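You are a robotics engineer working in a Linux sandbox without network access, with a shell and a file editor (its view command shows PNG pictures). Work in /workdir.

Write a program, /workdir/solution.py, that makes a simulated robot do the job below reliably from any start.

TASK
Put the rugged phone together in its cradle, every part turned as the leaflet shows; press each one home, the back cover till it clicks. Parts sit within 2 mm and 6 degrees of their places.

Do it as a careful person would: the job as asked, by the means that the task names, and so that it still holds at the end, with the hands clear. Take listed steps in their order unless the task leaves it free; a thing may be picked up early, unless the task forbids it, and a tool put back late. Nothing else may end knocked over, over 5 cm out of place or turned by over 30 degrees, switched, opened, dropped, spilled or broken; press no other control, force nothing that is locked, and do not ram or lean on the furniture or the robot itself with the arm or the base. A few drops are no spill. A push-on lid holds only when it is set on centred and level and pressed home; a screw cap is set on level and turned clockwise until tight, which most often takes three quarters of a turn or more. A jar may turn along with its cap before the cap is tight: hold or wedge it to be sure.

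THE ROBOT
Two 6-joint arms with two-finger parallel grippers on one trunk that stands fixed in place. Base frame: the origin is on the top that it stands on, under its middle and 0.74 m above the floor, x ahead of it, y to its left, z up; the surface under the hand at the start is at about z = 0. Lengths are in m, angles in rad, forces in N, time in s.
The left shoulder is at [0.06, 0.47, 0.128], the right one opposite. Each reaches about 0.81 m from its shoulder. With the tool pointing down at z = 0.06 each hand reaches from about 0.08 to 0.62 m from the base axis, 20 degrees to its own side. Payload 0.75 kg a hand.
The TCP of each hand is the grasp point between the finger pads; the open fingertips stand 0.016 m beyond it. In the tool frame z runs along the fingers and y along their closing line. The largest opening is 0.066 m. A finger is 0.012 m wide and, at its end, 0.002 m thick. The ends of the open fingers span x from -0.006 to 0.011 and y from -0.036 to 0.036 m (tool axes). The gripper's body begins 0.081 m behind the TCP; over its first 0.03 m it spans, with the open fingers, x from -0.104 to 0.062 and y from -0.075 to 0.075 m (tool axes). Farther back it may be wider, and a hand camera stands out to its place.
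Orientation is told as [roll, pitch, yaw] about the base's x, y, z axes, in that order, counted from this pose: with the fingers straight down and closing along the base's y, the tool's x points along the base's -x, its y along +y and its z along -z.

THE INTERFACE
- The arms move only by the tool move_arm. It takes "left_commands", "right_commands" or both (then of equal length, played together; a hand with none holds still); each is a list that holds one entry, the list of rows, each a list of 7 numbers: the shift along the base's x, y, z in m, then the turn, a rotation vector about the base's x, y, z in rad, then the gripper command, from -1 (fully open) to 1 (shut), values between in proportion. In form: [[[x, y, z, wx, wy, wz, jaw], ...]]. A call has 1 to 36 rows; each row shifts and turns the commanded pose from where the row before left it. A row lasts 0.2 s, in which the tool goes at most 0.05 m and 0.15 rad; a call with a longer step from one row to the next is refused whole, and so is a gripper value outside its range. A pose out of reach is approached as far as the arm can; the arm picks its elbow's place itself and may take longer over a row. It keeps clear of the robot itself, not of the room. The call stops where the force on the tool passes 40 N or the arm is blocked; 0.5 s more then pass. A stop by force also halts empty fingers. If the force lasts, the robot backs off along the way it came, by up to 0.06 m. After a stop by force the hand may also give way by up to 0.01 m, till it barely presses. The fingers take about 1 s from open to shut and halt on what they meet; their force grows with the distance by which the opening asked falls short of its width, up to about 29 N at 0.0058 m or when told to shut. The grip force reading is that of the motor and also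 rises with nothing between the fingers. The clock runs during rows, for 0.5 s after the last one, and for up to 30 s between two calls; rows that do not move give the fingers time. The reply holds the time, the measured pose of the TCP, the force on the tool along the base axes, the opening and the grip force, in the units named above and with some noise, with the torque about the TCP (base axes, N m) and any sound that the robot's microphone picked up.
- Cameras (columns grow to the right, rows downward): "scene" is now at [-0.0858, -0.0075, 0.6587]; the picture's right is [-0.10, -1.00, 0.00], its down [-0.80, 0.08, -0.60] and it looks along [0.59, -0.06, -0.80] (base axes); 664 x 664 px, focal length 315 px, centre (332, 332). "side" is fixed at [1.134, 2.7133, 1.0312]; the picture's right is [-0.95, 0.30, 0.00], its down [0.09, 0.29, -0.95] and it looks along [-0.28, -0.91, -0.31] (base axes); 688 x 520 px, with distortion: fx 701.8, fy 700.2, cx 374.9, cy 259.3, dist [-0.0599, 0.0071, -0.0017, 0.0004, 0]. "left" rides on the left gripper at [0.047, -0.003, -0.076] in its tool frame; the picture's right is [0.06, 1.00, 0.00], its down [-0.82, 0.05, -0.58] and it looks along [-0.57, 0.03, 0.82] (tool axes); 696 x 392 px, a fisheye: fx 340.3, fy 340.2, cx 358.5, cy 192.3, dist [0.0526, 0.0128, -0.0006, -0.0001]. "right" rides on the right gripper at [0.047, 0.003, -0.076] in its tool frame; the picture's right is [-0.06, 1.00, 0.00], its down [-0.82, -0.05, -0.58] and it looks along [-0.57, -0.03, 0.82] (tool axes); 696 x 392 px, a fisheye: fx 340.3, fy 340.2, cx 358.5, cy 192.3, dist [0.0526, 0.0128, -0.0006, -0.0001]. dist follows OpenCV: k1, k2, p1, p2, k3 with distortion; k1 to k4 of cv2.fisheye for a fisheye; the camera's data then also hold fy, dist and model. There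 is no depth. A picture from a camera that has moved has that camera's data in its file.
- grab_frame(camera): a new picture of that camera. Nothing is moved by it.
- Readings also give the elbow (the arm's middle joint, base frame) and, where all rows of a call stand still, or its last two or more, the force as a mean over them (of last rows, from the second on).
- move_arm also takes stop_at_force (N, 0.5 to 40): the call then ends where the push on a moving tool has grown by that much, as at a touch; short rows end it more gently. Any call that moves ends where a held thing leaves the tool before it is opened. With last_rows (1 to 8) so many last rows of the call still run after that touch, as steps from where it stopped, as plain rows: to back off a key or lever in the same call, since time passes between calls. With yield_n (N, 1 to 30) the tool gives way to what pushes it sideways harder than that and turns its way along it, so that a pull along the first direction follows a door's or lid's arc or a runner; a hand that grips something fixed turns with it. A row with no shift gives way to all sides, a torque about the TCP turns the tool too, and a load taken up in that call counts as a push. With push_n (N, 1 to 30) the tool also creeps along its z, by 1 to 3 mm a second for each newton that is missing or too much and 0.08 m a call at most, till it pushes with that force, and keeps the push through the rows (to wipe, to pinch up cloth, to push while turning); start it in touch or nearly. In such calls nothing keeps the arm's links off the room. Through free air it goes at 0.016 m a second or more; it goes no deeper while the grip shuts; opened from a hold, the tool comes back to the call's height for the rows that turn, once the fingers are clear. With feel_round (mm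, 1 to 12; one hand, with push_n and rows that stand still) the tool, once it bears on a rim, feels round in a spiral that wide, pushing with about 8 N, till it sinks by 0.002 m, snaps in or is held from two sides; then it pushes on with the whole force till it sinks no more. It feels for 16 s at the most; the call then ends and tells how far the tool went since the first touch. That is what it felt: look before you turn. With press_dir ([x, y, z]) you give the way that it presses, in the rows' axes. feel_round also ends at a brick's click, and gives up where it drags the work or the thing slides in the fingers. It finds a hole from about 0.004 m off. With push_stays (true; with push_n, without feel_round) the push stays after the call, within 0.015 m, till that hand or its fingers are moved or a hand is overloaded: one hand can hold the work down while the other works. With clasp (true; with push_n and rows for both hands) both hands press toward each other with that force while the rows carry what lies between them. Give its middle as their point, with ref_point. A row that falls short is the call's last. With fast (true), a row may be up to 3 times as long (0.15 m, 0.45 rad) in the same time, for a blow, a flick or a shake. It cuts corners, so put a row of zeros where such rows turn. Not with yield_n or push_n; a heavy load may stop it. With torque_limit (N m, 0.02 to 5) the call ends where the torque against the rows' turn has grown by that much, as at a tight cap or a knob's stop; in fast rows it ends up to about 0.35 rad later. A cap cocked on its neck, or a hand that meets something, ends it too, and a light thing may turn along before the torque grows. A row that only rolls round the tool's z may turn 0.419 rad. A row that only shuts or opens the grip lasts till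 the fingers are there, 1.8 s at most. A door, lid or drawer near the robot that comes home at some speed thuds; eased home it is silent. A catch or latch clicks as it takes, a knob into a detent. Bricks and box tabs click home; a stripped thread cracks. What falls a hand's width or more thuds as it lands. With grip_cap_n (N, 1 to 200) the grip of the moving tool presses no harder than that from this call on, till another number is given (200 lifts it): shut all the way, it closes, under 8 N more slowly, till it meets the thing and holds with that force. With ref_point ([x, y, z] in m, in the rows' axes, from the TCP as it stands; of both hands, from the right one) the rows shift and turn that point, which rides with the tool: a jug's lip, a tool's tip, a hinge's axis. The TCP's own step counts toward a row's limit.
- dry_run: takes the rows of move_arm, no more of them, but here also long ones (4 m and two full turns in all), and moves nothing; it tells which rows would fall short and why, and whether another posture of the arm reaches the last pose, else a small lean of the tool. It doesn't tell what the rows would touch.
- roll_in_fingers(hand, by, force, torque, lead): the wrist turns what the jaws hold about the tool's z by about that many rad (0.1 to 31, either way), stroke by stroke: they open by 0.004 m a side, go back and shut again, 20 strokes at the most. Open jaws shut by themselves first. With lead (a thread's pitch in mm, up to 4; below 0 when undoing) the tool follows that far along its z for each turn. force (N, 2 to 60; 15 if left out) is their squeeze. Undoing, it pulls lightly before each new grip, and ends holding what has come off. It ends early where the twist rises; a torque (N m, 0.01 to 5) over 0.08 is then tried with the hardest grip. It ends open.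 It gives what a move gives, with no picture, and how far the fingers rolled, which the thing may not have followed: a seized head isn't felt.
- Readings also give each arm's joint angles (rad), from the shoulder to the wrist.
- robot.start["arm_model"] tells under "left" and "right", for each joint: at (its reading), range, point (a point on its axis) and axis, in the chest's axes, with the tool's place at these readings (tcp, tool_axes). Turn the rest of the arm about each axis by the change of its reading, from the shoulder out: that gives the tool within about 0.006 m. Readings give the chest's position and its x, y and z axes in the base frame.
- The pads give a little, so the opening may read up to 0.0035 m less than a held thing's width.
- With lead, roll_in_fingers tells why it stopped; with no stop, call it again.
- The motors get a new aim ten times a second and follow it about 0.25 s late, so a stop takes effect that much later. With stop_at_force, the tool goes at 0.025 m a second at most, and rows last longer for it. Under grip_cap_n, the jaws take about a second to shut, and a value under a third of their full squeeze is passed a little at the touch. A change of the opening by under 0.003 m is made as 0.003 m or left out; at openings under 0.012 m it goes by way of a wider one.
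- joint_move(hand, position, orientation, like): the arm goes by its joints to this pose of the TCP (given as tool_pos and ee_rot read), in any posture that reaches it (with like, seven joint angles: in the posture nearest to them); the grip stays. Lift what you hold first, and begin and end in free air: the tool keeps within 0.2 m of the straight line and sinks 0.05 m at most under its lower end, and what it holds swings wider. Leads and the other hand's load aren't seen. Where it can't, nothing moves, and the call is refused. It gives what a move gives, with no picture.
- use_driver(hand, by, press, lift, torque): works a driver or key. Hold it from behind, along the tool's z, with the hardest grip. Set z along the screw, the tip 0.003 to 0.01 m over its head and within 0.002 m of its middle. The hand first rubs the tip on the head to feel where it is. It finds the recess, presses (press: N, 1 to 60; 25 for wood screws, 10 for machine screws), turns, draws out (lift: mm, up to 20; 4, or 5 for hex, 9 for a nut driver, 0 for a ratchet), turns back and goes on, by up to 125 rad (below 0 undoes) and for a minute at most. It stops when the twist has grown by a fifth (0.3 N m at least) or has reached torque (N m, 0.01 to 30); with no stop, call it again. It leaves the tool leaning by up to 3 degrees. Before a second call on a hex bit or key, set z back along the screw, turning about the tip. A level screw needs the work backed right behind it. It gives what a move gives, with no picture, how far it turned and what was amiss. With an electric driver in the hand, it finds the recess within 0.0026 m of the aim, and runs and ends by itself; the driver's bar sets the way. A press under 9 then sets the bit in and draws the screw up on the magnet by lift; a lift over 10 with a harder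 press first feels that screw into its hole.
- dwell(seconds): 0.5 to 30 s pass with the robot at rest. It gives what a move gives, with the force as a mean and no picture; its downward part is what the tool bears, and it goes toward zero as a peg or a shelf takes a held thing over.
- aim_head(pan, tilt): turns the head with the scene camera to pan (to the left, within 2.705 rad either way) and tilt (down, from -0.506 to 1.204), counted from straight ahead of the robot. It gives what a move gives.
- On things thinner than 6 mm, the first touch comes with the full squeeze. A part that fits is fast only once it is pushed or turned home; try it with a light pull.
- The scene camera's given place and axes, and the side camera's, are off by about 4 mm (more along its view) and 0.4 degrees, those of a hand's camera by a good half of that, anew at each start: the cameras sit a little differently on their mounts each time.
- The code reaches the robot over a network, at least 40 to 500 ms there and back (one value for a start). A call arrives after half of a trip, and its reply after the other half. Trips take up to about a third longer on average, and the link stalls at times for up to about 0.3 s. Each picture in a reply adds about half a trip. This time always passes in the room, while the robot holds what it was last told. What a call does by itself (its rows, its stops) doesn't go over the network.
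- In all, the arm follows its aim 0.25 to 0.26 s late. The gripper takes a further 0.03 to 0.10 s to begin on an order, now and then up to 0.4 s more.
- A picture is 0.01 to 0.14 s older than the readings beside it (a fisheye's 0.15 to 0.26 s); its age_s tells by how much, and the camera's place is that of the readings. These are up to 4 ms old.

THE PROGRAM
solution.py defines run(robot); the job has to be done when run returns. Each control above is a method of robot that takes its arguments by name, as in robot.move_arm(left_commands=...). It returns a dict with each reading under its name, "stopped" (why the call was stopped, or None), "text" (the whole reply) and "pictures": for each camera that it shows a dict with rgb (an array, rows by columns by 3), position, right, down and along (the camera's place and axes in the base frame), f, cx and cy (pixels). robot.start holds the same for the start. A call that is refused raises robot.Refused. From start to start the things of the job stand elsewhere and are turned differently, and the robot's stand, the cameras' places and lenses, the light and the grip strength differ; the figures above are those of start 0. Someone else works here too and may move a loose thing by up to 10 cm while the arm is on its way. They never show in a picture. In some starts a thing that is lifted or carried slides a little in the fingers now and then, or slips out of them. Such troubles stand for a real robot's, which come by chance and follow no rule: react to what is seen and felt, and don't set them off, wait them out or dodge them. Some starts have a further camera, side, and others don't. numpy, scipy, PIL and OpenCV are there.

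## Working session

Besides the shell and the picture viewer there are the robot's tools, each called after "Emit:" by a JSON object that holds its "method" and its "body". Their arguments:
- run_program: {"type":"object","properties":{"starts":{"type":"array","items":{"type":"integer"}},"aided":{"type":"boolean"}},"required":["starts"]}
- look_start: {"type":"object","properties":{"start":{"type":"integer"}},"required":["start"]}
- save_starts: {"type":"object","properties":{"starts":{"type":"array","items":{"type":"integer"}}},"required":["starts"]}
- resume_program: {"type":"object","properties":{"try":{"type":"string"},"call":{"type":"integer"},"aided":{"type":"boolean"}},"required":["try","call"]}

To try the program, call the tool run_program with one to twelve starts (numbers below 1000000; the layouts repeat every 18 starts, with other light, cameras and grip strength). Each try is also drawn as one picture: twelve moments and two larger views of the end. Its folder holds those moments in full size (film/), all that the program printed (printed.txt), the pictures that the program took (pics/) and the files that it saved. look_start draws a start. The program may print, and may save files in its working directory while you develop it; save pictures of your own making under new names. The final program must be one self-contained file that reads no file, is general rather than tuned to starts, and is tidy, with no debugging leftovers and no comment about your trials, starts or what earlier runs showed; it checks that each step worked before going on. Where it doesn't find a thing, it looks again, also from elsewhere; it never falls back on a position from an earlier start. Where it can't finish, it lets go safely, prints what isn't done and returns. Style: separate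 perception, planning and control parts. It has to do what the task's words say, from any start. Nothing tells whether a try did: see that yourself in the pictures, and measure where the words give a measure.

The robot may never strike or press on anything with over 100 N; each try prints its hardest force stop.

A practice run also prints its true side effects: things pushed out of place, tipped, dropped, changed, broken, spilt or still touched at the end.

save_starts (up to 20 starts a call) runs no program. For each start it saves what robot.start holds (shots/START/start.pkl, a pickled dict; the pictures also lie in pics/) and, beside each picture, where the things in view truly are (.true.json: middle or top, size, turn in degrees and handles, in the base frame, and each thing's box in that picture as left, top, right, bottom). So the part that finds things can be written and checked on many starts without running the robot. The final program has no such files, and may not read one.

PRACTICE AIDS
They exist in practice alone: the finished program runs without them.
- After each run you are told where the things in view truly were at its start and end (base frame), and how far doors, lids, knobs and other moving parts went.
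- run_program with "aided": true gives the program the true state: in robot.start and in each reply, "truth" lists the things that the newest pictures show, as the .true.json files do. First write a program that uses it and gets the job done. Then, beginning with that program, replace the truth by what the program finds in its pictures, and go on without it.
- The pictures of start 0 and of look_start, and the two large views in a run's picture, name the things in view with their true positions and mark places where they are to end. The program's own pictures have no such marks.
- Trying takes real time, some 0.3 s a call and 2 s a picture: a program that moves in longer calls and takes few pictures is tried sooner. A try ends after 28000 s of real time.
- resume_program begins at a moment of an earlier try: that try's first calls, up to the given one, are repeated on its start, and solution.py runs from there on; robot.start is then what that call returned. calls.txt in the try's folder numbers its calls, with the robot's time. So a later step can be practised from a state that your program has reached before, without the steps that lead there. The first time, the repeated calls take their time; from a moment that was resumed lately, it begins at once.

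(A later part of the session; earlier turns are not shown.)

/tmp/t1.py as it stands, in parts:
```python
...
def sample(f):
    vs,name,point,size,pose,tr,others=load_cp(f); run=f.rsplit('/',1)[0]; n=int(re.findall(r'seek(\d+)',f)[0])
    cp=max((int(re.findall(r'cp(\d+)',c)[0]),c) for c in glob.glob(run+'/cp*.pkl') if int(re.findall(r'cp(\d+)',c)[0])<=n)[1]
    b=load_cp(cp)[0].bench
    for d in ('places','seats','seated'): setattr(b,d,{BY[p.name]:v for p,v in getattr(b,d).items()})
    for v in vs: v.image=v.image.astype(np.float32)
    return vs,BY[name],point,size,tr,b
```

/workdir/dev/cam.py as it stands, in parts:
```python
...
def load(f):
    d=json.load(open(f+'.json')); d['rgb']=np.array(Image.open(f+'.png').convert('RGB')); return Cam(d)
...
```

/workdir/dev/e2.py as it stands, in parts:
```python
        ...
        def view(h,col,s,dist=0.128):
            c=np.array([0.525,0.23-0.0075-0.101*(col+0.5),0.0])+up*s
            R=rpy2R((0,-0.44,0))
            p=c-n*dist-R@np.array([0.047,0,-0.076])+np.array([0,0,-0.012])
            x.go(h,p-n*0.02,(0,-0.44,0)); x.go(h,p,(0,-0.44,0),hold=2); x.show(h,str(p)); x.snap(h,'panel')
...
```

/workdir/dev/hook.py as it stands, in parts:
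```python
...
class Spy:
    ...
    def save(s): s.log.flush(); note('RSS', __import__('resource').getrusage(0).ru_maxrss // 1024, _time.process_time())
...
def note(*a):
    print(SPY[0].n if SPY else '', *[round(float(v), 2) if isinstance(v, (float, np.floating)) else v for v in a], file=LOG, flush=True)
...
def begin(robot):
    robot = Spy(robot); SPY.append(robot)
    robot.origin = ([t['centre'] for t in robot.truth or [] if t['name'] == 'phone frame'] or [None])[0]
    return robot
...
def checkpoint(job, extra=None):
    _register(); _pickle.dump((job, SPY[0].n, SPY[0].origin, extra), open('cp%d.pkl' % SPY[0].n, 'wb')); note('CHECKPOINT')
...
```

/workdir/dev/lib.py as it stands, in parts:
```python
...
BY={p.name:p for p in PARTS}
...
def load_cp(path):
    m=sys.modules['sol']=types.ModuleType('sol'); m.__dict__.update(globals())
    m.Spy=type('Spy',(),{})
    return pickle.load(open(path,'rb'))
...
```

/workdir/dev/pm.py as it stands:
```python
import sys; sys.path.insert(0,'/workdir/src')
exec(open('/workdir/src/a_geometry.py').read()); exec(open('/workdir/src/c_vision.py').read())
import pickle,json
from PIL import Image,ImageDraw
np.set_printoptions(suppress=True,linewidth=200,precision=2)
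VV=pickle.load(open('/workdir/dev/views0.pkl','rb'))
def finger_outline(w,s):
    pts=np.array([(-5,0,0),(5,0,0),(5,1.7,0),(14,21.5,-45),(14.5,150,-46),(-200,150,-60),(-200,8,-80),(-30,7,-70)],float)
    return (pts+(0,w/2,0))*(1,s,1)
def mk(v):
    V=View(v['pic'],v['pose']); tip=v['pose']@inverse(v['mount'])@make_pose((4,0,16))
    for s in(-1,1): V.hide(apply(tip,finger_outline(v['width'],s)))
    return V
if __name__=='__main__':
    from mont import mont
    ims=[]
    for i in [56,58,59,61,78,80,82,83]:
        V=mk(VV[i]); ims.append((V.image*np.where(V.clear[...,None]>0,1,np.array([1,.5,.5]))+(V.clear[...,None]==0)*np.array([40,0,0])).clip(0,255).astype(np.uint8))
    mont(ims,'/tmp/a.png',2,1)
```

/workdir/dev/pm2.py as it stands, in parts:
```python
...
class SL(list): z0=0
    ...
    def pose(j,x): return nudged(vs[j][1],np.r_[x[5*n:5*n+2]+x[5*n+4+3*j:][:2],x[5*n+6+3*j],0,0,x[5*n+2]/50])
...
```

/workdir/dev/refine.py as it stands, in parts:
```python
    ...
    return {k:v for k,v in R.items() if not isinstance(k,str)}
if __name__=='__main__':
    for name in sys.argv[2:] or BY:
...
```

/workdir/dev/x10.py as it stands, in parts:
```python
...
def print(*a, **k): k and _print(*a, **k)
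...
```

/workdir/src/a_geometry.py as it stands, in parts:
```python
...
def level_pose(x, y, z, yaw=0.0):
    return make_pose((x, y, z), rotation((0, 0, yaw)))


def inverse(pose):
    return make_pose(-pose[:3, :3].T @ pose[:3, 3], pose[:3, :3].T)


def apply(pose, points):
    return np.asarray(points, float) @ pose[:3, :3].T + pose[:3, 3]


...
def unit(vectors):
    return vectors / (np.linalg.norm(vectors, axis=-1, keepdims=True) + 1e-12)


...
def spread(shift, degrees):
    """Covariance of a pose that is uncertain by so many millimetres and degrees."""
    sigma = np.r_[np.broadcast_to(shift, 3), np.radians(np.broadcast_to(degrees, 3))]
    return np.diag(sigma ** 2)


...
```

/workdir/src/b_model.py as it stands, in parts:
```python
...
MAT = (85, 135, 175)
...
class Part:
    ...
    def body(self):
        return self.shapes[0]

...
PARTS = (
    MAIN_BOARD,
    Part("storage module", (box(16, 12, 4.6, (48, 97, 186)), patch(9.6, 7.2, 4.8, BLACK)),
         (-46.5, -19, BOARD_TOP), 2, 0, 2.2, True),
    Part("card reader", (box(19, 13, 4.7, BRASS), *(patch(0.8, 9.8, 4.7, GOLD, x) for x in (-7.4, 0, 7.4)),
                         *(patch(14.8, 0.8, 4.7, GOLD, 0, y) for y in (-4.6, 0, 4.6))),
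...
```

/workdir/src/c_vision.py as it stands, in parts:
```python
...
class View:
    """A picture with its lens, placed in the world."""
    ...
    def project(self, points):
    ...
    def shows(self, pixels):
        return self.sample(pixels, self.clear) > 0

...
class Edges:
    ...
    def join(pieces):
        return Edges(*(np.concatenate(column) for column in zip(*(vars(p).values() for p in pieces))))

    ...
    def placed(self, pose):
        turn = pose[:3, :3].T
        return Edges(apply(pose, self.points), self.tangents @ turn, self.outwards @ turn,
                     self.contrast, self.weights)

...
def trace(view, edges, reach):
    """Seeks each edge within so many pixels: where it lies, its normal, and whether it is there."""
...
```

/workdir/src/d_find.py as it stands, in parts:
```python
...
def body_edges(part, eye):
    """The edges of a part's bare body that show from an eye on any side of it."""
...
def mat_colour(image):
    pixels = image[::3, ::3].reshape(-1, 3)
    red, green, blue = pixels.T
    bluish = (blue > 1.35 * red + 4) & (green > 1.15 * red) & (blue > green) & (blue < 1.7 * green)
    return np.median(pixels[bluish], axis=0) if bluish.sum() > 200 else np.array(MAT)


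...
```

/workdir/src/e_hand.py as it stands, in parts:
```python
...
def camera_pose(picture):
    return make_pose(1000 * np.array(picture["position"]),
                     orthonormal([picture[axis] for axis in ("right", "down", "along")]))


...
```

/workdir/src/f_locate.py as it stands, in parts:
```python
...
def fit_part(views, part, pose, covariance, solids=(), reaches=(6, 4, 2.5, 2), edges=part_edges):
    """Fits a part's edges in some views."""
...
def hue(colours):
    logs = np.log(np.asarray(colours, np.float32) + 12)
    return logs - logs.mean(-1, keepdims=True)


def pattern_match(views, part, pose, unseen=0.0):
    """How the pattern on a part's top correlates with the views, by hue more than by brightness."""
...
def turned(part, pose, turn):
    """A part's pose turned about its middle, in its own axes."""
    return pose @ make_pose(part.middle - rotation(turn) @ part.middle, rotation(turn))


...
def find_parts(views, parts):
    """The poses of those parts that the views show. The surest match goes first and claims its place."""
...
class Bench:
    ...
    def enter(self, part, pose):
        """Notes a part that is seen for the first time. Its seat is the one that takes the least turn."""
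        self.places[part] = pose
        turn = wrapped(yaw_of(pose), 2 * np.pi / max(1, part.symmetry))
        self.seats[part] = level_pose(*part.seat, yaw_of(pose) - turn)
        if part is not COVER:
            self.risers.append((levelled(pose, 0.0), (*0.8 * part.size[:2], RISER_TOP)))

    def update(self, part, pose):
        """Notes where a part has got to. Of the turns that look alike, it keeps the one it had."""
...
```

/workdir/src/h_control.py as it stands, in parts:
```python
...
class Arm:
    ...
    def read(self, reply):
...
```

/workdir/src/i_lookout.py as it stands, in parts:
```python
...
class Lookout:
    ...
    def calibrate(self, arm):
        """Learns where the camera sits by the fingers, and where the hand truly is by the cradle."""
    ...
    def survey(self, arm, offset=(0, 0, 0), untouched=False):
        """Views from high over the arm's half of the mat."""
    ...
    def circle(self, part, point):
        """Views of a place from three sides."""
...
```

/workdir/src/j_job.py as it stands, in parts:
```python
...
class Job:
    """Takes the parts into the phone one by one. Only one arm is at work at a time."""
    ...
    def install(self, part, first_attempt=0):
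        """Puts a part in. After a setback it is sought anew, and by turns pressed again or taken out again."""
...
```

```bash
cd /workdir && cat dev/hook.py; cat dev/x10.py; cat dev/lib.py; cat build.sh; nproc; free -g
```

```text
# ---- dev hook
import pickle as _pickle, time as _time, traceback as _tb
np.set_printoptions(suppress=True, linewidth=200, precision=2)
DEG = np.array([1, 1, 1, 57.3, 57.3, 57.3])
class Spy:
    def __init__(s, r): s.r, s.start, s.Refused, s.log, s.n, s.truth = r, r.start, r.Refused, open('log.pkl', 'wb'), 0, r.start.get('truth')
    def __getattr__(s, name):
        if name.startswith('__') or 'r' not in s.__dict__: raise AttributeError(name)
        def call(**k):
            rep = getattr(s.r, name)(**k); s.n += 1
            if rep.get('truth'): s.truth = rep['truth']
            if s.__dict__.get('origin') is None: s.origin = ([t['centre'] for t in s.truth or [] if t['name'] == 'phone frame'] or [None])[0]
            _pickle.dump((name, k, rep), s.log); return rep
        return call
    def __getstate__(s): return {}
    def save(s): s.log.flush(); note('RSS', __import__('resource').getrusage(0).ru_maxrss // 1024, _time.process_time())
LOG = open('notes.txt', 'a'); SPY = []
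def note(*a):
    print(SPY[0].n if SPY else '', *[round(float(v), 2) if isinstance(v, (float, np.floating)) else v for v in a], file=LOG, flush=True)
def extra(rep):
    return [l for l in rep['text'].split('\n') if not l.startswith(('left_', 'right_', 'time', 'chest', 'head ', 'left joints', 'right joints'))] or ''
_N = {'phone main board': 'main board', 'rugged battery': 'battery'}
def true_pose(job, part, ref=None):
    T = {_N.get(t['name'], t['name']): t for t in (SPY[0].truth or [])}
    if part.name not in T or SPY[0].origin is None: return None
    t = T[part.name]; o = SPY[0].origin
    P = level_pose(-(t['centre'][1] - o[1]) * 1000, (t['centre'][0] - o[0]) * 1000, t['foot_top_z'][0] * 1000, np.radians(t['yaw'] + 90))
    if ref == 'brief' if isinstance(ref, str) else False: return P[:3, 3], 'tilt', t['tilt']
    return (P if ref is None else (step_between(ref, P) * DEG)[[0, 1, 2, 5]], 'tilt', t['tilt'])
def overlay(view, part, pose):
    e = part_edges(part, apply(inverse(pose), view.position)).placed(pose); p = view.project(e.points); ok = view.shows(p)
    c = view.project(apply(pose, (0, 0, 4))); r = int(max(60, abs(p - c).max() * 1.3)); k = 180 / r
    im = cv2.warpAffine(view.image.astype(np.uint8), np.array([[-k, 0, 180 + k * c[0]], [0, -k, 180 + k * c[1]]]), (360, 360), flags=cv2.INTER_CUBIC)
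    for q, o in zip(180 - k * (p - c), ok): cv2.circle(im, tuple(np.round(q * 8).astype(int).tolist()), 6, (0, 255, 0) if o else (255, 0, 0), -1, cv2.LINE_AA, 3)
    n = SPY[0].n if SPY else 0; cv2.putText(im, str(n), (3, 14), 0, .5, (255, 255, 0)); cv2.imwrite('ov%04d.png' % n, im[..., ::-1])
def begin(robot):
    robot = Spy(robot); SPY.append(robot)
    robot.origin = ([t['centre'] for t in robot.truth or [] if t['name'] == 'phone frame'] or [None])[0]
    return robot
def _register():
    import sys, types
    m = sys.modules['sol'] = types.ModuleType('sol')
    for k, v in list(globals().items()):
        if isinstance(v, type) and v.__module__ in (__name__, 'sol'): v.__module__ = 'sol'; setattr(m, k, v)
def checkpoint(job, extra=None):
    _register(); _pickle.dump((job, SPY[0].n, SPY[0].origin, extra), open('cp%d.pkl' % SPY[0].n, 'wb')); note('CHECKPOINT')
def restore(robot, path):
    _register(); job, n, origin, ex = _pickle.load(open(path, 'rb')); robot.n = n; robot.origin = origin
    for a in job.arms: a.robot = robot
    by = {p.name: p for p in PARTS}; b = job.bench
    for d in ('places', 'seats', 'seated'): setattr(b, d, {by[p.name]: v for p, v in getattr(b, d).items()})
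    if job.grip: job.grip.part = by[job.grip.part.name]
    return job, ex
def keep_views(look, views, part, point, size, pose):
    _register(); vs = [copy(v) for v in views]
    for v in vs: v.image = v.image.astype(np.uint8)
    _pickle.dump((vs, part.name, point, size, pose, true_pose(look, part), [(p.name, q) for p, q in look.bench.others(part)]), open('seek%04d.pkl' % SPY[0].n, 'wb'))
def carry(job): pass
def main(robot, parts=PARTS, cp=None, skip=False):
    robot = begin(robot); job = None
    try:
        if cp: job = restore(robot, cp)[0]
        else: job = Job(robot); job.lookout.take_stock(); checkpoint(job)
        for part in parts:
            if part in job.bench.seated: continue
            try: job.install(part)
            except Failure:
                note('EXC failed', part.name, true_pose(job, part))
                if not skip: raise
                job.let_go(); job.bench.places.pop(part, None)
    except Exception: print(_tb.format_exc()[-400:]); note('EXC', _tb.format_exc())
    try: job.finish()
    except Exception: print(_tb.format_exc()[-400:])
    robot.save()
_rng = np.random.default_rng(); _dropped = set(); ATTEMPTS = 4
_print = print
def print(*a, **k): k and _print(*a, **k)
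def carry(job):
    part, arm = job.grip.part, job.arm
    if part in _dropped: return
    _dropped.add(part)
    f = _rng.uniform(0.3, 1.0)
    step = arm.miss(arm.over(job.bench.seat(part) @ inverse(job.grip.held), CARRY - part.seat[2]))
    arm.move(nudged(arm.tips, step * f), rest=0)
    arm.open_to(job.grip.width + 6)
    arm.move(nudged(arm.tips, step * min(1 - f, 25 / np.linalg.norm(step[:3]))), rest=3)
    note('DROPPED', part.name, f, true_pose(job, part, 'brief'))
    raise Setback('test drop')
def run(robot): main(robot, skip=True)
import glob,pickle,json,sys,time
note=lambda *a:None
DEG=__import__("numpy").array([1,1,1,57.3,57.3,57.3])
for f in sorted(glob.glob('/workdir/src/[a-y]_*.py')): exec(compile(open(f).read(),f,'exec'))
from PIL import Image,ImageDraw
np.set_printoptions(suppress=True,linewidth=200,precision=2)
NAMES={'phone main board':'main board','rugged battery':'battery'}
def truth_of(things):
    T={NAMES.get(t['name'],t['name']):t for t in things}; o=T['phone frame']['centre']
    return {n:level_pose(-(t['centre'][1]-o[1])*1000,(t['centre'][0]-o[0])*1000,t['foot_top_z'][0]*1000,np.radians(t['yaw']+90)) for n,t in T.items() if 'foot_top_z' in t and 'yaw' in t}
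def truth(k): return truth_of(json.load(open('/workdir/shots/%d/pics/000_scene.true.json'%k))['things'])
BY={p.name:p for p in PARTS}
import types
def load_cp(path):
    m=sys.modules['sol']=types.ModuleType('sol'); m.__dict__.update(globals())
    m.Spy=type('Spy',(),{})
    return pickle.load(open(path,'rb'))
def load_log(run):
    f=open(run+'/log.pkl','rb'); L=[]
    while True:
        try: x=pickle.load(f)
        except Exception: return L
        if isinstance(x,list): return x
        L.append(x)
def views_of(run,cp,calls=None,first=0):
    """hand views of a logged run, placed with the checkpoint's calibration"""
    job=load_cp(run+'/'+cp)[0]; L=load_log(run); A={a.name:a for a in job.arms}; out={}
    for n,(name,kw,rep) in enumerate(L,first+1):
        if name=='move_arm':
            for a in A.values(): a.read(rep)
        elif name=='grab_frame' and kw['camera'] in A and (calls is None or n in calls):
            a=A[kw['camera']]; pose,cov=a.model.camera(a.joints)
            out[n]=(hand_view(rep['pictures'][a.name],pose,a.model.mount,a.opening),cov,a.tips,a.opening)
    return job,out
#!/bin/sh
cd /workdir; if [ -n "$1" ]; then cat src/[a-y]_*.py dev/hook.py "$@" > solution.py; else cat src/[a-z]_*.py | grep -v '# dev$' > solution.py; fi
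python3 -m py_compile solution.py; rm -rf __pycache__
2
               total        used        free      shared  buff/cache   available
Mem:               3           0           3           0           0           3
Swap:              0           0           0
```

```bash
cd /workdir && cat dev/samples.py; echo ----; cat dev/pm2.py; echo ----; ls runs/*/seek*.pkl | wc -l; python3 - <<'E'
import json
for n in ('seeks','seeks2','seeks_all','seeks_neg','seeks_neg2','seeks_x'): print(n,len(json.load(open(f'/workdir/dev/{n}.json'))))
E
grep -n "note(" src/*.py | cut -c1-220
```

```text
exec(open('dev/lib.py').read())
import re
def sample(f):
    vs,name,point,size,pose,tr,others=load_cp(f); run=f.rsplit('/',1)[0]; n=int(re.findall(r'seek(\d+)',f)[0])
    cp=max((int(re.findall(r'cp(\d+)',c)[0]),c) for c in glob.glob(run+'/cp*.pkl') if int(re.findall(r'cp(\d+)',c)[0])<=n)[1]
    b=load_cp(cp)[0].bench
    for d in ('places','seats','seated'): setattr(b,d,{BY[p.name]:v for p,v in getattr(b,d).items()})
    for v in vs: v.image=v.image.astype(np.float32)
    return vs,BY[name],point,size,tr,b
----
from pm import *
from scipy.optimize import least_squares
def truth(k):
    T={t['name']:t for t in json.load(open('../shots/%d/pics/000_scene.true.json'%k))['things']}; o=T['phone frame']['centre']
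    return {n:(level_pose(-(t['centre'][1]-o[1])*1000,(t['centre'][0]-o[0])*1000,t['foot_top_z'][0]*1000+2.6,np.radians(t['yaw']+90)),np.array(t['size'])*1000) for n,t in T.items()}
TR={k:truth(k) for k in(0,6)}
# shape: kind, x,y,w,h,z ; kind B body box, R flat rect, C flat circle, D body disc, S solid box on top, K solid disc on top
M={'storage module':[('B',0,0,16,12,5),('R',0,0,10,7,5.1)],
'card reader':[('B',0,0,19,13,5)],
'shield can':[('B',0,0,20,17,5)],
'wide camera':[('B',0,0,14,14,9),('K',0,0,10,10,10),('C',0,0,6.4,6.4,10)],
'main camera':[('B',0,0,17,17,9),('K',0,0,13,13,10),('C',0,0,8.4,8.4,10)],
'earpiece':[('B',0,0,12,15,8),('R',0,0,8,11,8)],
'front camera':[('B',0,0,11,11,8),('R',0,0,6,6,8)],
'earphone socket':[('B',0,0,14,12,8),('R',-4,0,1.4,12,8),('R',0,0,1.4,12,8),('R',4,0,1.4,12,8)],
'coin motor':[('D',0,0,13,13,8),('C',0,0,8.8,8.8,8)],
'phone main board':[('B',0,0,29,56,3.6),('R',12.8,0,3.2,18,3.8),('C',11.7,25.7,3.4,3.4,3.6),('C',11.7,-25.7,3.4,3.4,3.6),('R',-1.5,17,22.6,19.6,4.5),('R',-1.5,-2,21.6,15.6,4.5),('R',-1.5,-19.5,18.6,14.6,4.5)],
'charging board':[('B',0,0,14,42,4),('S',2.5,0,8.5,8.5,6.6)],
'loudspeaker':[('B',0,0,18,30,8),('R',0,0,12,20,8.3)],
'rugged battery':[('B',0,0,68,56,8),('R',-29,0,11,18,8.3)],
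'back cover':[('B',0,0,172,82,8),('K',0,0,34,34,19),('R',-72.5,17,21,40,8.5)]}
def edges(shapes,eye,fixed=None):
    E=[];tags=[]
    for i,(k,x,y,w,h,z) in enumerate(shapes):
        fw,fh=(w,h) if fixed is None else fixed[i][3:5]
        if k in'BRS':
            for o,a,b,L in[((1,0,0),(w/2,-h/2),(w/2,h/2),fh),((-1,0,0),(-w/2,-h/2),(-w/2,h/2),fh),((0,1,0),(-w/2,h/2),(w/2,h/2),fw),((0,-1,0),(-w/2,-h/2),(w/2,-h/2),fw)]:
                n=max(1,int((L-1.6)/1.2)); m=(9 if fw>100 else .8)/L; t=np.linspace(m,1-m,n+2)[1:-1,None]
                A=np.array([x+a[0],y+a[1],z]);B=np.array([x+b[0],y+b[1],z]); face=(eye@np.array(o)-(fw/2 if o[0] else fh/2))/eye[2]
                if L<3: continue
                def add(dz,tag): E.append(Edges(A+(B-A)*t+(0,0,dz),np.tile(unit(B-A),(n,1)),np.tile(np.array(o,float),(n,1)),np.zeros((n,3)),np.ones(n))); tags.extend([tag]*n)
                add(0,'%d'%i+('crease' if k!='R' and face>0 else 'top'))
                if k=='B' and face>.25: add(shapes[0][5]*-1+shapes.z0,'foot')
        else:
            n=int(np.pi*fw/1.2); a=np.arange(n)*2*np.pi/n; o=np.c_[np.cos(a),np.sin(a),0*a]
            E.append(Edges(o*(w/2)+(x,y,z),np.c_[-o[:,1],o[:,0],0*a],o,np.zeros((n,3)),np.ones(n))); tags.extend(['%d'%i+('crease' if k!='C' and oo@eye>fw/2 else 'top') for oo in o])
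    return Edges.join(E),np.array(tags)
class SL(list): z0=0
VS=[mk(v) for v in VV]
import sys
for name,sh in M.items():
    if len(sys.argv)>1 and name not in sys.argv[1:]: continue
    vs=[]
    for V,v in zip(VS,VV):
        if name not in TR[v['start']] or (name=='back cover' and v['start']==6): continue
        T,s=TR[v['start']][name]; p=apply(T,(0,0,s[2])); d=V.position-p
        if np.linalg.norm(d)**2/d[2]<260 and V.shows(V.project(p[None]))[0] and v['tag'][:1]!=('finger',): vs.append((V,T))
    sh0=SL(sh); n=len(sh)
    def unpack(x):
        s=SL([(k,a+(x[5*i] if i else 0),b+(x[5*i+1] if i else 0),w+x[5*i+2],h+x[5*i+3],z+x[5*i+4]) for i,(k,a,b,w,h,z) in enumerate(sh)]); s.z0=x[0]; return s
    x=np.zeros(5*n+4+3*len(vs))
    def pose(j,x): return nudged(vs[j][1],np.r_[x[5*n:5*n+2]+x[5*n+4+3*j:][:2],x[5*n+6+3*j],0,0,x[5*n+2]/50])
    eyes=[apply(inverse(T),V.position) for V,T in vs]
    for reach in(4,3,2,1.6,1.6):
        m=[]
        for j,(V,T) in enumerate(vs):
            e,tags=edges(unpack(x),eyes[j],sh); e=e.placed(pose(j,x)); q,nn,ok=trace(V,e,reach); ok&=V.shows(V.project(e.points)); m.append((q,nn,ok,tags))
        def f(x,wt=True):
            o=[]
            for j,(V,T) in enumerate(vs):
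                q,nn,ok,tags=m[j]; e=edges(unpack(x),eyes[j],sh)[0].placed(pose(j,x)); r=((q-V.project(e.points))*nn).sum(1)
                o.append((r*(np.where(np.char.endswith(tags,'crease'),.3,1) if wt else 1))[ok])
            return np.concatenate(o+([x[:5*n+4]*.3,x[5*n+4:]*5] if wt else []))
        x=least_squares(f,x,loss='cauchy',f_scale=reach/4,max_nfev=5).x
    r=f(x,False); tg=np.concatenate([t[ok] for q,nn,ok,t in m]); al=np.concatenate([t for q,nn,ok,t in m])
    print(name,len(vs),'z0 %.2f'%x[0],'pose',x[5*n:5*n+3],'jit',x[5*n+4:].reshape(-1,3).std(0))
    print('   ',[(s[0],*[round(float(v),2) for v in s[1:]]) for s in unpack(x)])
    print('   ',{str(t):'%.2f/%.2f'%(np.median(r[tg==t]),np.median(abs(r[tg==t]-np.median(r[tg==t])))) for t in np.unique(tg)},flush=True)
----
487
seeks 116
seeks2 110
seeks_all 226
seeks_neg 18
seeks_neg2 27
seeks_x 34
src/f_locate.py:70:    note("slid", merit(fit), merit(slid), step_between(held, slid.pose) * DEG)  # dev
src/f_locate.py:124:        note("found", part.name, likeness, pose[:3, 3], np.degrees(yaw_of(pose)))  # dev
src/f_stray.py:159:    note("stray", fit.agreement, _)  # dev
src/h_control.py:141:            note("liftoff", self.miss(target)[:3])  # dev
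src/h_control.py:143:            note("risen", self.miss(target)[:3])  # dev
src/h_control.py:180:            note("hover", self.miss(self.over(target, height + 8)) * DEG)  # dev
src/i_lookout.py:21:        note("cradle", likeness)  # dev
src/i_lookout.py:42:        note("look", arm.name, "seen %.0f %.2f" % (fit.seen, fit.agreement), step_between(view.pose, fit.pose) * DEG)  # dev
src/i_lookout.py:57:            note("first", fit.seen, fit.agreement)  # dev
src/i_lookout.py:116:                note("SEEK", part.name, len(views), score, pose[:3, 3], np.degrees(tilt_of(pose)), true_pose(self, part, pose))  # dev
src/i_lookout.py:131:            note("likeness", likeness)  # dev
src/i_lookout.py:135:        note("located", fit.seen, fit.agreement, fit.pose[:3, 3], np.degrees(yaw_of(fit.pose)), true_pose(self, part, fit.pose))  # dev
src/i_lookout.py:141:        note("mark", part.name, as_it_lies, turned_round)  # dev
src/i_lookout.py:150:        note("phone", fit.seen, fit.agreement, step_between(np.eye(4), fit.pose) * DEG)  # dev
src/i_lookout.py:166:        note("SEATED", part.name, fit.seen, fit.agreement, step_between(seat, fit.pose) * DEG, true_pose(self, part, seat))  # dev
src/j_job.py:47:            note("gate", arm.miss(arm.over(pose @ hold, clear)) * DEG)  # dev
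src/j_job.py:50:                note("glide", arm.miss(pose @ hold) * DEG, arm.force)  # dev
src/j_job.py:52:                note("rested", arm.miss(pose @ hold) * DEG, arm.force)  # dev
src/j_job.py:64:        note("pick", part.name, grasp.arm.name, grasp.hold[:3, 2], grasp.way, grasp.opening - grasp.width)  # dev
src/j_job.py:70:        note("grip", arm.opening, grasp.width, arm.miss(pose @ grasp.hold) * DEG, arm.force)  # dev
src/j_job.py:92:        note("hold", fit.seen, fit.agreement, fit.pose[:3, 3], step_between(grip.held, fit.pose) * DEG, arm.opening)  # dev
src/j_job.py:113:        note("set down", spot[:3, 3])  # dev
src/j_job.py:119:        note("laid", arm.miss(target) * DEG, arm.force)  # dev
src/j_job.py:159:                note("lean", force, self.arm.tips[:3, 3], self.arm.force, extra(self.arm.reply))  # dev
src/j_job.py:167:        note("DEPTH", part.name, held[2, 3], proud + allowance, arm.miss(target)[:2], arm.force[2])  # dev
src/j_job.py:172:            note("FELT", part.name, held[2, 3], -miss[2], miss[:2], arm.force)  # dev
src/j_job.py:178:            note("HELDPRESS", part.name, self.snapped, arm.miss(target) * DEG, arm.force)  # dev
src/j_job.py:194:            note("glide", miss * DEG, arm.force)  # dev
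src/j_job.py:216:        note("PRESSED", part.name, self.snapped, arm.miss(spot) * DEG, arm.force)  # dev
src/j_job.py:230:            note("HOME", part.name, felt, miss[2], np.degrees(np.linalg.norm(miss[3:5])))  # dev
src/j_job.py:257:            note("SETBACK recheck", part.name, setback)  # dev
src/j_job.py:280:                note("SETBACK", part.name, setback)  # dev
```

```bash
cd /workdir && cat > dev/ways.py <<'E'
exec(open('dev/lib.py').read())
out=[]
def patch_of(view,part,pose):
    steps=np.linspace(-0.45,0.45,31)
    x,y=(g.ravel() for g in np.meshgrid(steps*part.body.length,steps*part.body.width))
    colours,heights=part.colours(x,y,MAT)
    inside=np.hypot(x,y)<0.45*part.body.length if part.body.round else heights>0
    px=view.project(apply(pose,np.c_[x,y,heights])); seen=view.shows(px)&inside
    e=unit(apply(inverse(pose),view.position))[2]
    if e>0.25 and seen.sum()>0.5*inside.sum(): return view.sample(px),colours,seen,e,mat_colour(view.image)
if __name__=='__main__':
  for f in sorted(glob.glob('runs/*/seek*.pkl')):
    try: vs,name,point,size,pose,tr,others=load_cp(f)
    except Exception as e: continue
    if tr is None or name not in BY: continue
    part=BY[name]
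    for v in vs: v.image=v.image.astype(np.float32)
    c=apply(pose,part.middle); d=np.linalg.norm(c[:2]-tr[0][:2,3])
    if d>2.5: continue
    poses=[turned(part,pose,t) for t in (np.zeros(3),*np.pi*np.eye(3))]
    out.append(dict(f=f,name=name,true=tr[2],tilt=np.degrees(np.arccos(pose[2,2])),cands=[(np.degrees(np.arccos(p[2,2])),[patch_of(v,part,p) for v in vs]) for p in poses]))
  pickle.dump(out,open('dev/ways.pkl','wb')); print(len(out))
E
python3 dev/ways.py && python3 - <<'E'
exec(open('/workdir/dev/lib.py').read())
D=pickle.load(open('/workdir/dev/ways.pkl','rb'))
def stats(p):
    rgb,col,seen,e,mat=p
    s,d=(np.log(r[seen]+12)+1.5*hue(r[seen]) for r in (rgb,col)); s=(s-s.mean(0)).ravel(); d=(d-d.mean(0)).ravel()
    return unit(s)@unit(d), s@d/(d@d)
import collections
R=collections.defaultdict(list)
for s in D:
    if 50<s['true']<130 or 50<s['tilt']<130: continue
    best=max(((max([stats(p) for p in ps if p] or [(0,0)])) for t,ps in s['cands'] if t<50))
    R[s['name'],s['true']>90].append(best)
for k in sorted(R):
    a=np.array(sorted(R[k]))
    print(k,len(a),' '.join('%.2f/%.2f'%tuple(x) for x in (a[::-1][:8] if k[1] else a[:6])))
E
```

```text
372
('back cover', False) 29 0.82/1.04 0.85/0.84 0.86/0.98 0.89/0.99 0.89/0.98 0.89/0.99
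('battery', False) 32 0.49/0.88 0.50/0.99 0.51/0.98 0.51/1.06 0.51/1.05 0.51/1.10
('card reader', False) 22 0.58/1.02 0.59/0.90 0.59/0.99 0.60/0.90 0.60/1.19 0.61/1.05
('card reader', True) 6 0.17/0.28 0.17/0.21 0.17/0.30 0.17/0.29 0.15/0.28 0.15/0.18
('charging board', False) 20 0.75/0.80 0.75/0.98 0.76/0.90 0.76/0.94 0.76/0.90 0.77/0.82
('coin motor', False) 15 0.90/0.87 0.91/0.88 0.91/0.75 0.91/0.77 0.92/0.77 0.92/0.82
('earphone socket', False) 20 0.76/0.48 0.78/0.58 0.79/0.71 0.79/0.50 0.79/0.46 0.79/0.58
('earphone socket', True) 9 -0.07/-0.10 -0.13/-0.03 -0.14/-0.05 -0.14/-0.03 -0.14/-0.06 -0.15/-0.19 -0.15/-0.06 -0.15/-0.19
('earpiece', False) 18 0.88/1.09 0.88/1.20 0.89/1.18 0.89/1.09 0.89/0.97 0.89/1.17
('earpiece', True) 3 -0.12/-0.01 -0.17/-0.02 -0.22/-0.03
('front camera', False) 19 0.83/0.75 0.83/0.81 0.83/0.74 0.84/0.84 0.85/0.94 0.86/0.82
('front camera', True) 4 0.23/0.01 0.17/0.01 0.06/0.00 0.03/0.00
('loudspeaker', False) 26 0.39/0.46 0.49/0.61 0.59/0.64 0.76/0.96 0.78/0.98 0.78/1.01
('main board', False) 31 0.10/0.20 0.11/0.17 0.25/0.50 0.53/0.76 0.64/0.79 0.65/0.69
('main camera', False) 14 0.85/0.75 0.86/0.87 0.86/0.89 0.87/0.93 0.88/0.92 0.88/0.85
('shield can', False) 27 0.69/0.44 0.70/0.47 0.74/0.67 0.76/0.75 0.76/0.73 0.77/0.57
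('shield can', True) 2 0.02/0.01 0.01/0.00
('storage module', False) 30 0.83/0.42 0.84/0.92 0.84/0.92 0.85/0.43 0.85/0.93 0.85/0.93
('wide camera', False) 16 0.89/0.98 0.89/1.01 0.89/0.94 0.89/1.00 0.90/0.99 0.90/0.97
('wide camera', True) 2 0.05/0.01 -0.04/-0.01
```

```bash
cd /workdir && cat > dev/t214.py <<'E'
exec(open('dev/lib.py').read())
coin=BY['coin motor']
# rough pixel of the coin's top in each picture (from the montage)
PIX={832:(265,74),834:(265,74),837:(265,108),844:(266,74),846:(264,75),848:(263,73),852:(265,102),859:(265,74),861:(263,72),863:(265,74),866:(267,103),872:(258,103)}
for n,p in PIX.items():
    pic=json.load(open(f'runs/035_start214/pics/{n}_right.json')); pic['rgb']=np.array(Image.open(f'runs/035_start214/pics/{n}_right.png').convert('RGB'))
    v=View(pic,camera_pose(pic)); p=np.array(p)*4/3
    from scipy.optimize import least_squares
    xy=least_squares(lambda q:v.project(np.r_[q,17.9])-p,(422,-54)).x
    pose=level_pose(*xy,10)
    fit=fit_part([v],coin,pose,spread((1.5,1.5,.1),(.1,.1,.01)),(),(5,3,2),body_edges)
    steps=np.linspace(-0.45,0.45,31)
    x,y=(g.ravel() for g in np.meshgrid(steps*13,steps*13)); col,h=coin.colours(x,y,MAT); ins=np.hypot(x,y)<.45*13
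    s,d=(np.log(r[ins]+12)+1.5*hue(r[ins]) for r in (v.sample(v.project(apply(fit.pose,np.c_[x,y,h]))),col)); s=(s-s.mean(0)).ravel(); d=(d-d.mean(0)).ravel()
    top=fit_part([v],coin,fit.pose,spread((1,1,.3),(.1,.1,.01)))
    print(n,'body %.2f'%fit.agreement,'pattern %.2f'%pattern_match([v],coin,fit.pose),'gain %.2f'%(s@d/(d@d)),'top-fit %.2f'%top.agreement)
E
python3 dev/t214.py
```

```text
832 body 0.52 pattern -0.22 gain -0.04 top-fit 0.36
834 body 0.85 pattern -0.14 gain -0.02 top-fit 0.37
837 body 0.45 pattern -0.14 gain -0.03 top-fit 0.33
844 body 0.80 pattern -0.18 gain -0.04 top-fit 0.44
846 body 0.57 pattern -0.19 gain -0.04 top-fit 0.42
848 body 0.72 pattern -0.18 gain -0.04 top-fit 0.34
852 body 0.39 pattern -0.13 gain -0.03 top-fit 0.30
859 body 0.80 pattern -0.17 gain -0.04 top-fit 0.44
861 body 0.48 pattern -0.26 gain -0.05 top-fit 0.25
863 body 0.70 pattern -0.14 gain -0.03 top-fit 0.36
866 body 0.45 pattern -0.13 gain -0.04 top-fit 0.33
872 body 0.48 pattern -0.14 gain -0.06 top-fit 0.28
```

```bash
cd /workdir && cat > dev/t214.py <<'E'
exec(open('dev/lib.py').read())
from scipy.optimize import least_squares
coin=BY['coin motor']
PIX={832:(265,74),834:(265,74),837:(265,108),844:(266,74),846:(264,75),848:(263,73),852:(265,102),859:(265,74),861:(263,72),863:(265,74),866:(267,103),872:(258,103)}
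tiles=[]
for n,p in PIX.items():
    pic=json.load(open(f'runs/035_start214/pics/{n}_right.json')); pic['rgb']=np.array(Image.open(f'runs/035_start214/pics/{n}_right.png').convert('RGB'))
    v=View(pic,camera_pose(pic)); p=np.array(p)*4/3
    xy=least_squares(lambda q:v.project(np.r_[q,17.9])-p,(422,-54)).x
    pose=turned(coin,level_pose(*xy,10),np.array([np.pi,0,0]))
    fit=fit_part([v],coin,pose,spread((3,3,10),(3,3,.01)),(),(6,4,2.5,2),body_edges)
    e=body_edges(coin,apply(inverse(fit.pose),v.position)).placed(fit.pose); q=v.project(e.points)
    t,nn,ok=trace(v,e,2); miss=((t-q)*nn).sum(1)
    print(n,'%.2f'%fit.agreement,fit.pose[:3,3],'found %.2f'%ok.mean())
    k=6; c=p
    im=cv2.warpAffine(v.image.astype(np.uint8),np.array([[k,0,180-k*c[0]],[0,k,180-k*c[1]]]),(360,360),flags=cv2.INTER_CUBIC)
    for a,o,m in zip(180+k*(q-c),ok,miss): cv2.circle(im,tuple(np.round(a).astype(int).tolist()),2,(0,255,0) if o and abs(m)<.9 else (255,255,0) if o else (255,0,0),-1)
    tiles.append(im)
Image.fromarray(np.vstack([np.hstack(tiles[i:i+4]) for i in (0,4,8)])).save('/tmp/chk.png')
E
python3 dev/t214.py
```

```text
832 0.87 [419.87 -55.33  12.71] found 0.96
834 0.83 [425.67 -52.23  15.36] found 0.93
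837 1.00 [422.29 -52.88  10.43] found 1.00
844 1.00 [420.35 -50.8   10.75] found 1.00
846 0.80 [419.69 -55.42  12.78] found 0.93
848 0.78 [425.68 -51.58  14.74] found 0.96
852 1.00 [422.89 -52.45  10.25] found 1.00
859 0.95 [420.32 -50.71  11.84] found 1.00
861 0.83 [419.89 -55.41  12.75] found 0.89
863 0.76 [425.59 -52.05  15.41] found 0.89
866 0.91 [422.06 -52.05   9.1 ] found 1.00
872 1.00 [422.56 -53.58  11.37] found 1.00
```

View /tmp/chk.png

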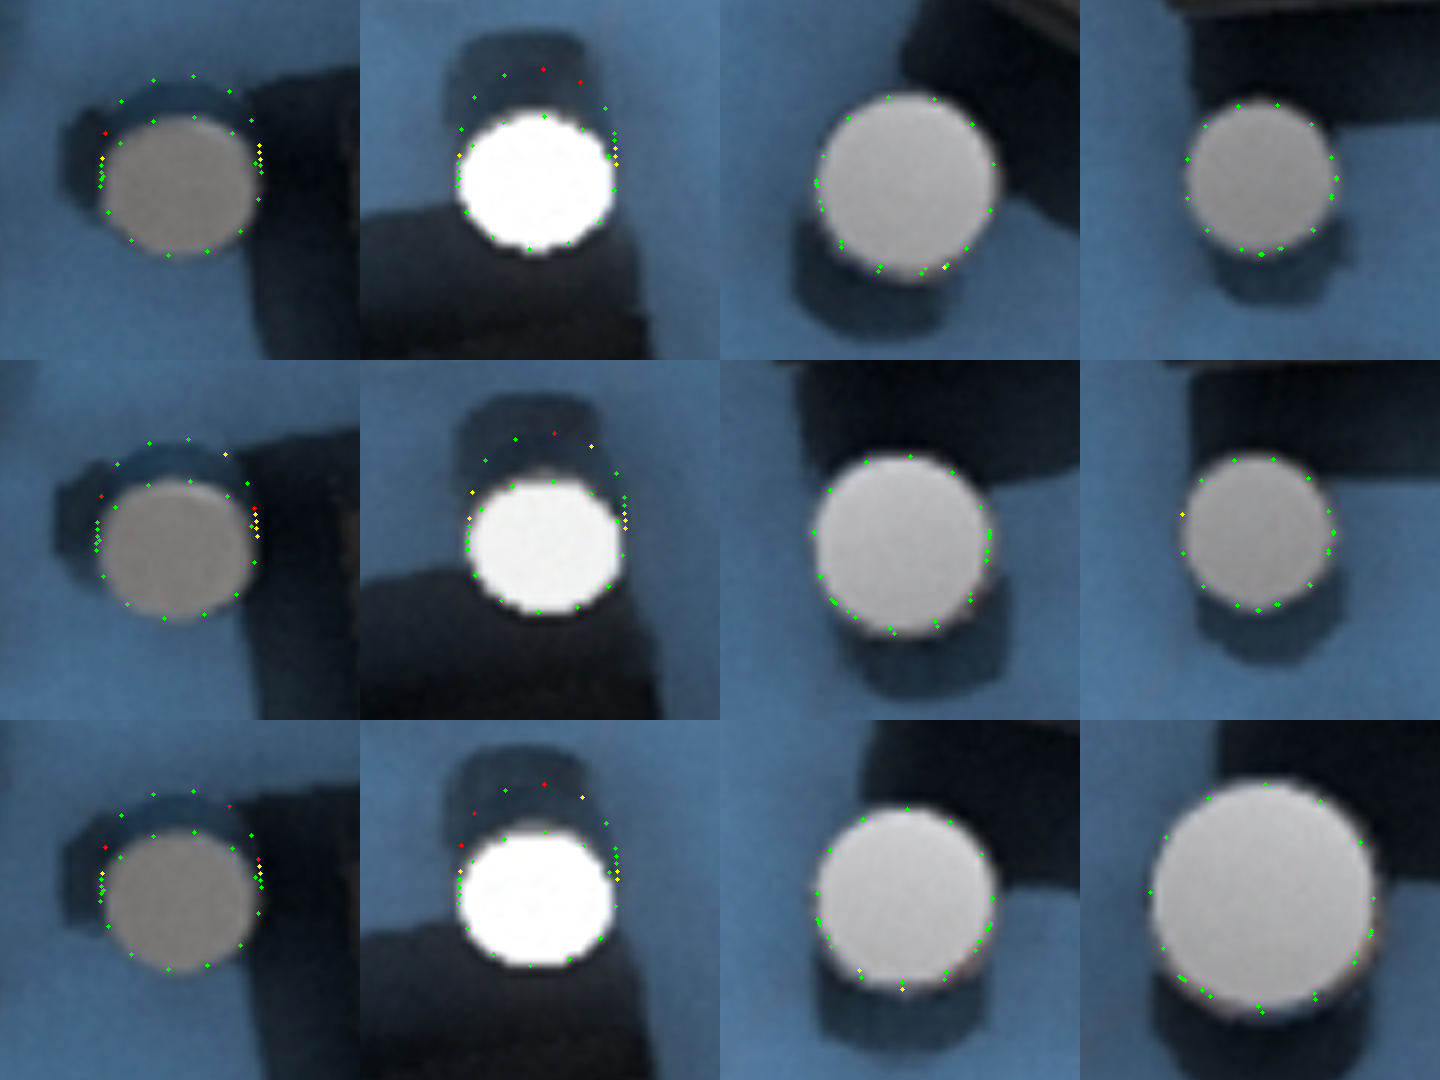

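```bash
cd /workdir; cat > dev/x12.py <<'E'
def fresh_job(robot, seated, loose):
    first = _pickle.load(open('/workdir/shots/214/start.pkl', 'rb'))
    start = dict(first); start.update({k: v for k, v in robot.start.items() if k != 'pictures'})
    start['pictures'] = {c: robot.grab_frame(camera=c)['pictures'][c] for c in ('left', 'right')}
    start['pictures']['scene'] = first['pictures']['scene']
    robot.start = start; robot.origin = [0.31, 0.02, 0.014]
    job = Job(robot); b = job.bench
    for p in seated: b.seats[p] = b.seated[p] = level_pose(*p.seat)
    views = []
    for arm in job.arms:
        job.lookout.calibrate(arm); views += job.lookout.survey(arm)
    for part, pose in find_parts(views, loose).items(): b.enter(part, pose)
    return job
def run(robot):
    robot = begin(robot); job = None; coin = PARTS[10]
    try:
        job = fresh_job(robot, PARTS[:10], PARTS[11:])
        job.bench.enter(coin, level_pose(95, 120, 17))
        checkpoint(job)
        job.install(coin, first_attempt=3)
    except Exception: print(_tb.format_exc()[-400:]); note('EXC', _tb.format_exc())
    robot.save()
E
./build.sh dev/x12.py
```

```text
(no output)
```

Emit:
{"method": "save_starts", "body": {"starts": [214]}}

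```text
shots/214: start.pkl, pics/000_scene.true.json, pics/000_right.true.json, pics/000_left.true.json
```

Emit:
{"method": "resume_program", "body": {"try": "035_start214", "call": 817, "aided": true}}

```text
start 214: the program ran to its end; ended at 2055 s after 276 calls; force stops 0; side effects: none; picture: runs/037_start214/film.png
truly, at the start (base frame, m): phone main board middle [0.43, 0.185, 0.02], turned -82.0 degrees; earpiece middle [0.295, 0.245, 0.021], turned -15.0 degrees; earphone socket middle [0.27, -0.14, 0.021], turned -76.0 degrees; loudspeaker middle [0.34, -0.13, 0.021], turned -20.0 degrees; coin motor middle [0.43, -0.075, 0.021], turned -90.0 degrees; rugged battery middle [0.44, -0.005, 0.021], turned -85.0 degrees; shield can middle [0.455, 0.115, 0.02], turned -100.0 degrees; card reader middle [0.43, 0.065, 0.02], turned -78.0 degrees; storage module middle [0.45, 0.245, 0.02], turned -10.0 degrees; main camera middle [0.33, 0.17, 0.022], turned -75.0 degrees; wide camera middle [0.37, 0.235, 0.022], turned -102.0 degrees; front camera middle [0.265, 0.18, 0.021], turned -70.0 degrees; charging board middle [0.435, -0.135, 0.021], turned -100.0 degrees; back cover middle [0.37, -0.235, 0.02], turned 0.0 degrees; phone frame middle [0.31, 0.02, 0.014], turned -90.0 degrees; phone work board middle [0.355, 0.02, 0.009], turned -90.0 degrees
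truly, at the end (base frame, m): phone main board middle [0.31, 0.065, 0.017], turned -90.0 degrees; earpiece middle [0.284, 0.092, 0.018], turned -90.0 degrees; earphone socket middle [0.286, -0.053, 0.018], turned -90.0 degrees; loudspeaker middle [0.34, -0.13, 0.021], turned -20.0 degrees; coin motor middle [0.293, -0.034, 0.018], turned 14.0 degrees; rugged battery middle [0.44, -0.005, 0.021], turned -85.0 degrees; shield can middle [0.327, 0.066, 0.021], turned -90.0 degrees; card reader middle [0.308, 0.066, 0.021], turned -91.0 degrees; storage module middle [0.291, 0.066, 0.021], turned -90.0 degrees; main camera middle [0.335, 0.092, 0.019], turned -91.0 degrees; wide camera middle [0.316, 0.092, 0.019], turned -91.0 degrees; front camera middle [0.3, 0.092, 0.018], turned -91.0 degrees; charging board middle [0.319, -0.053, 0.018], turned -90.0 degrees; back cover middle [0.37, -0.235, 0.02], turned 0.0 degrees; phone frame middle [0.31, 0.02, 0.014], turned -90.0 degrees; phone work board middle [0.355, 0.02, 0.009], turned -90.0 degrees
Setback with the coin motor: it does not show where it was.
Setback with the coin motor: it does not show where it was.
```

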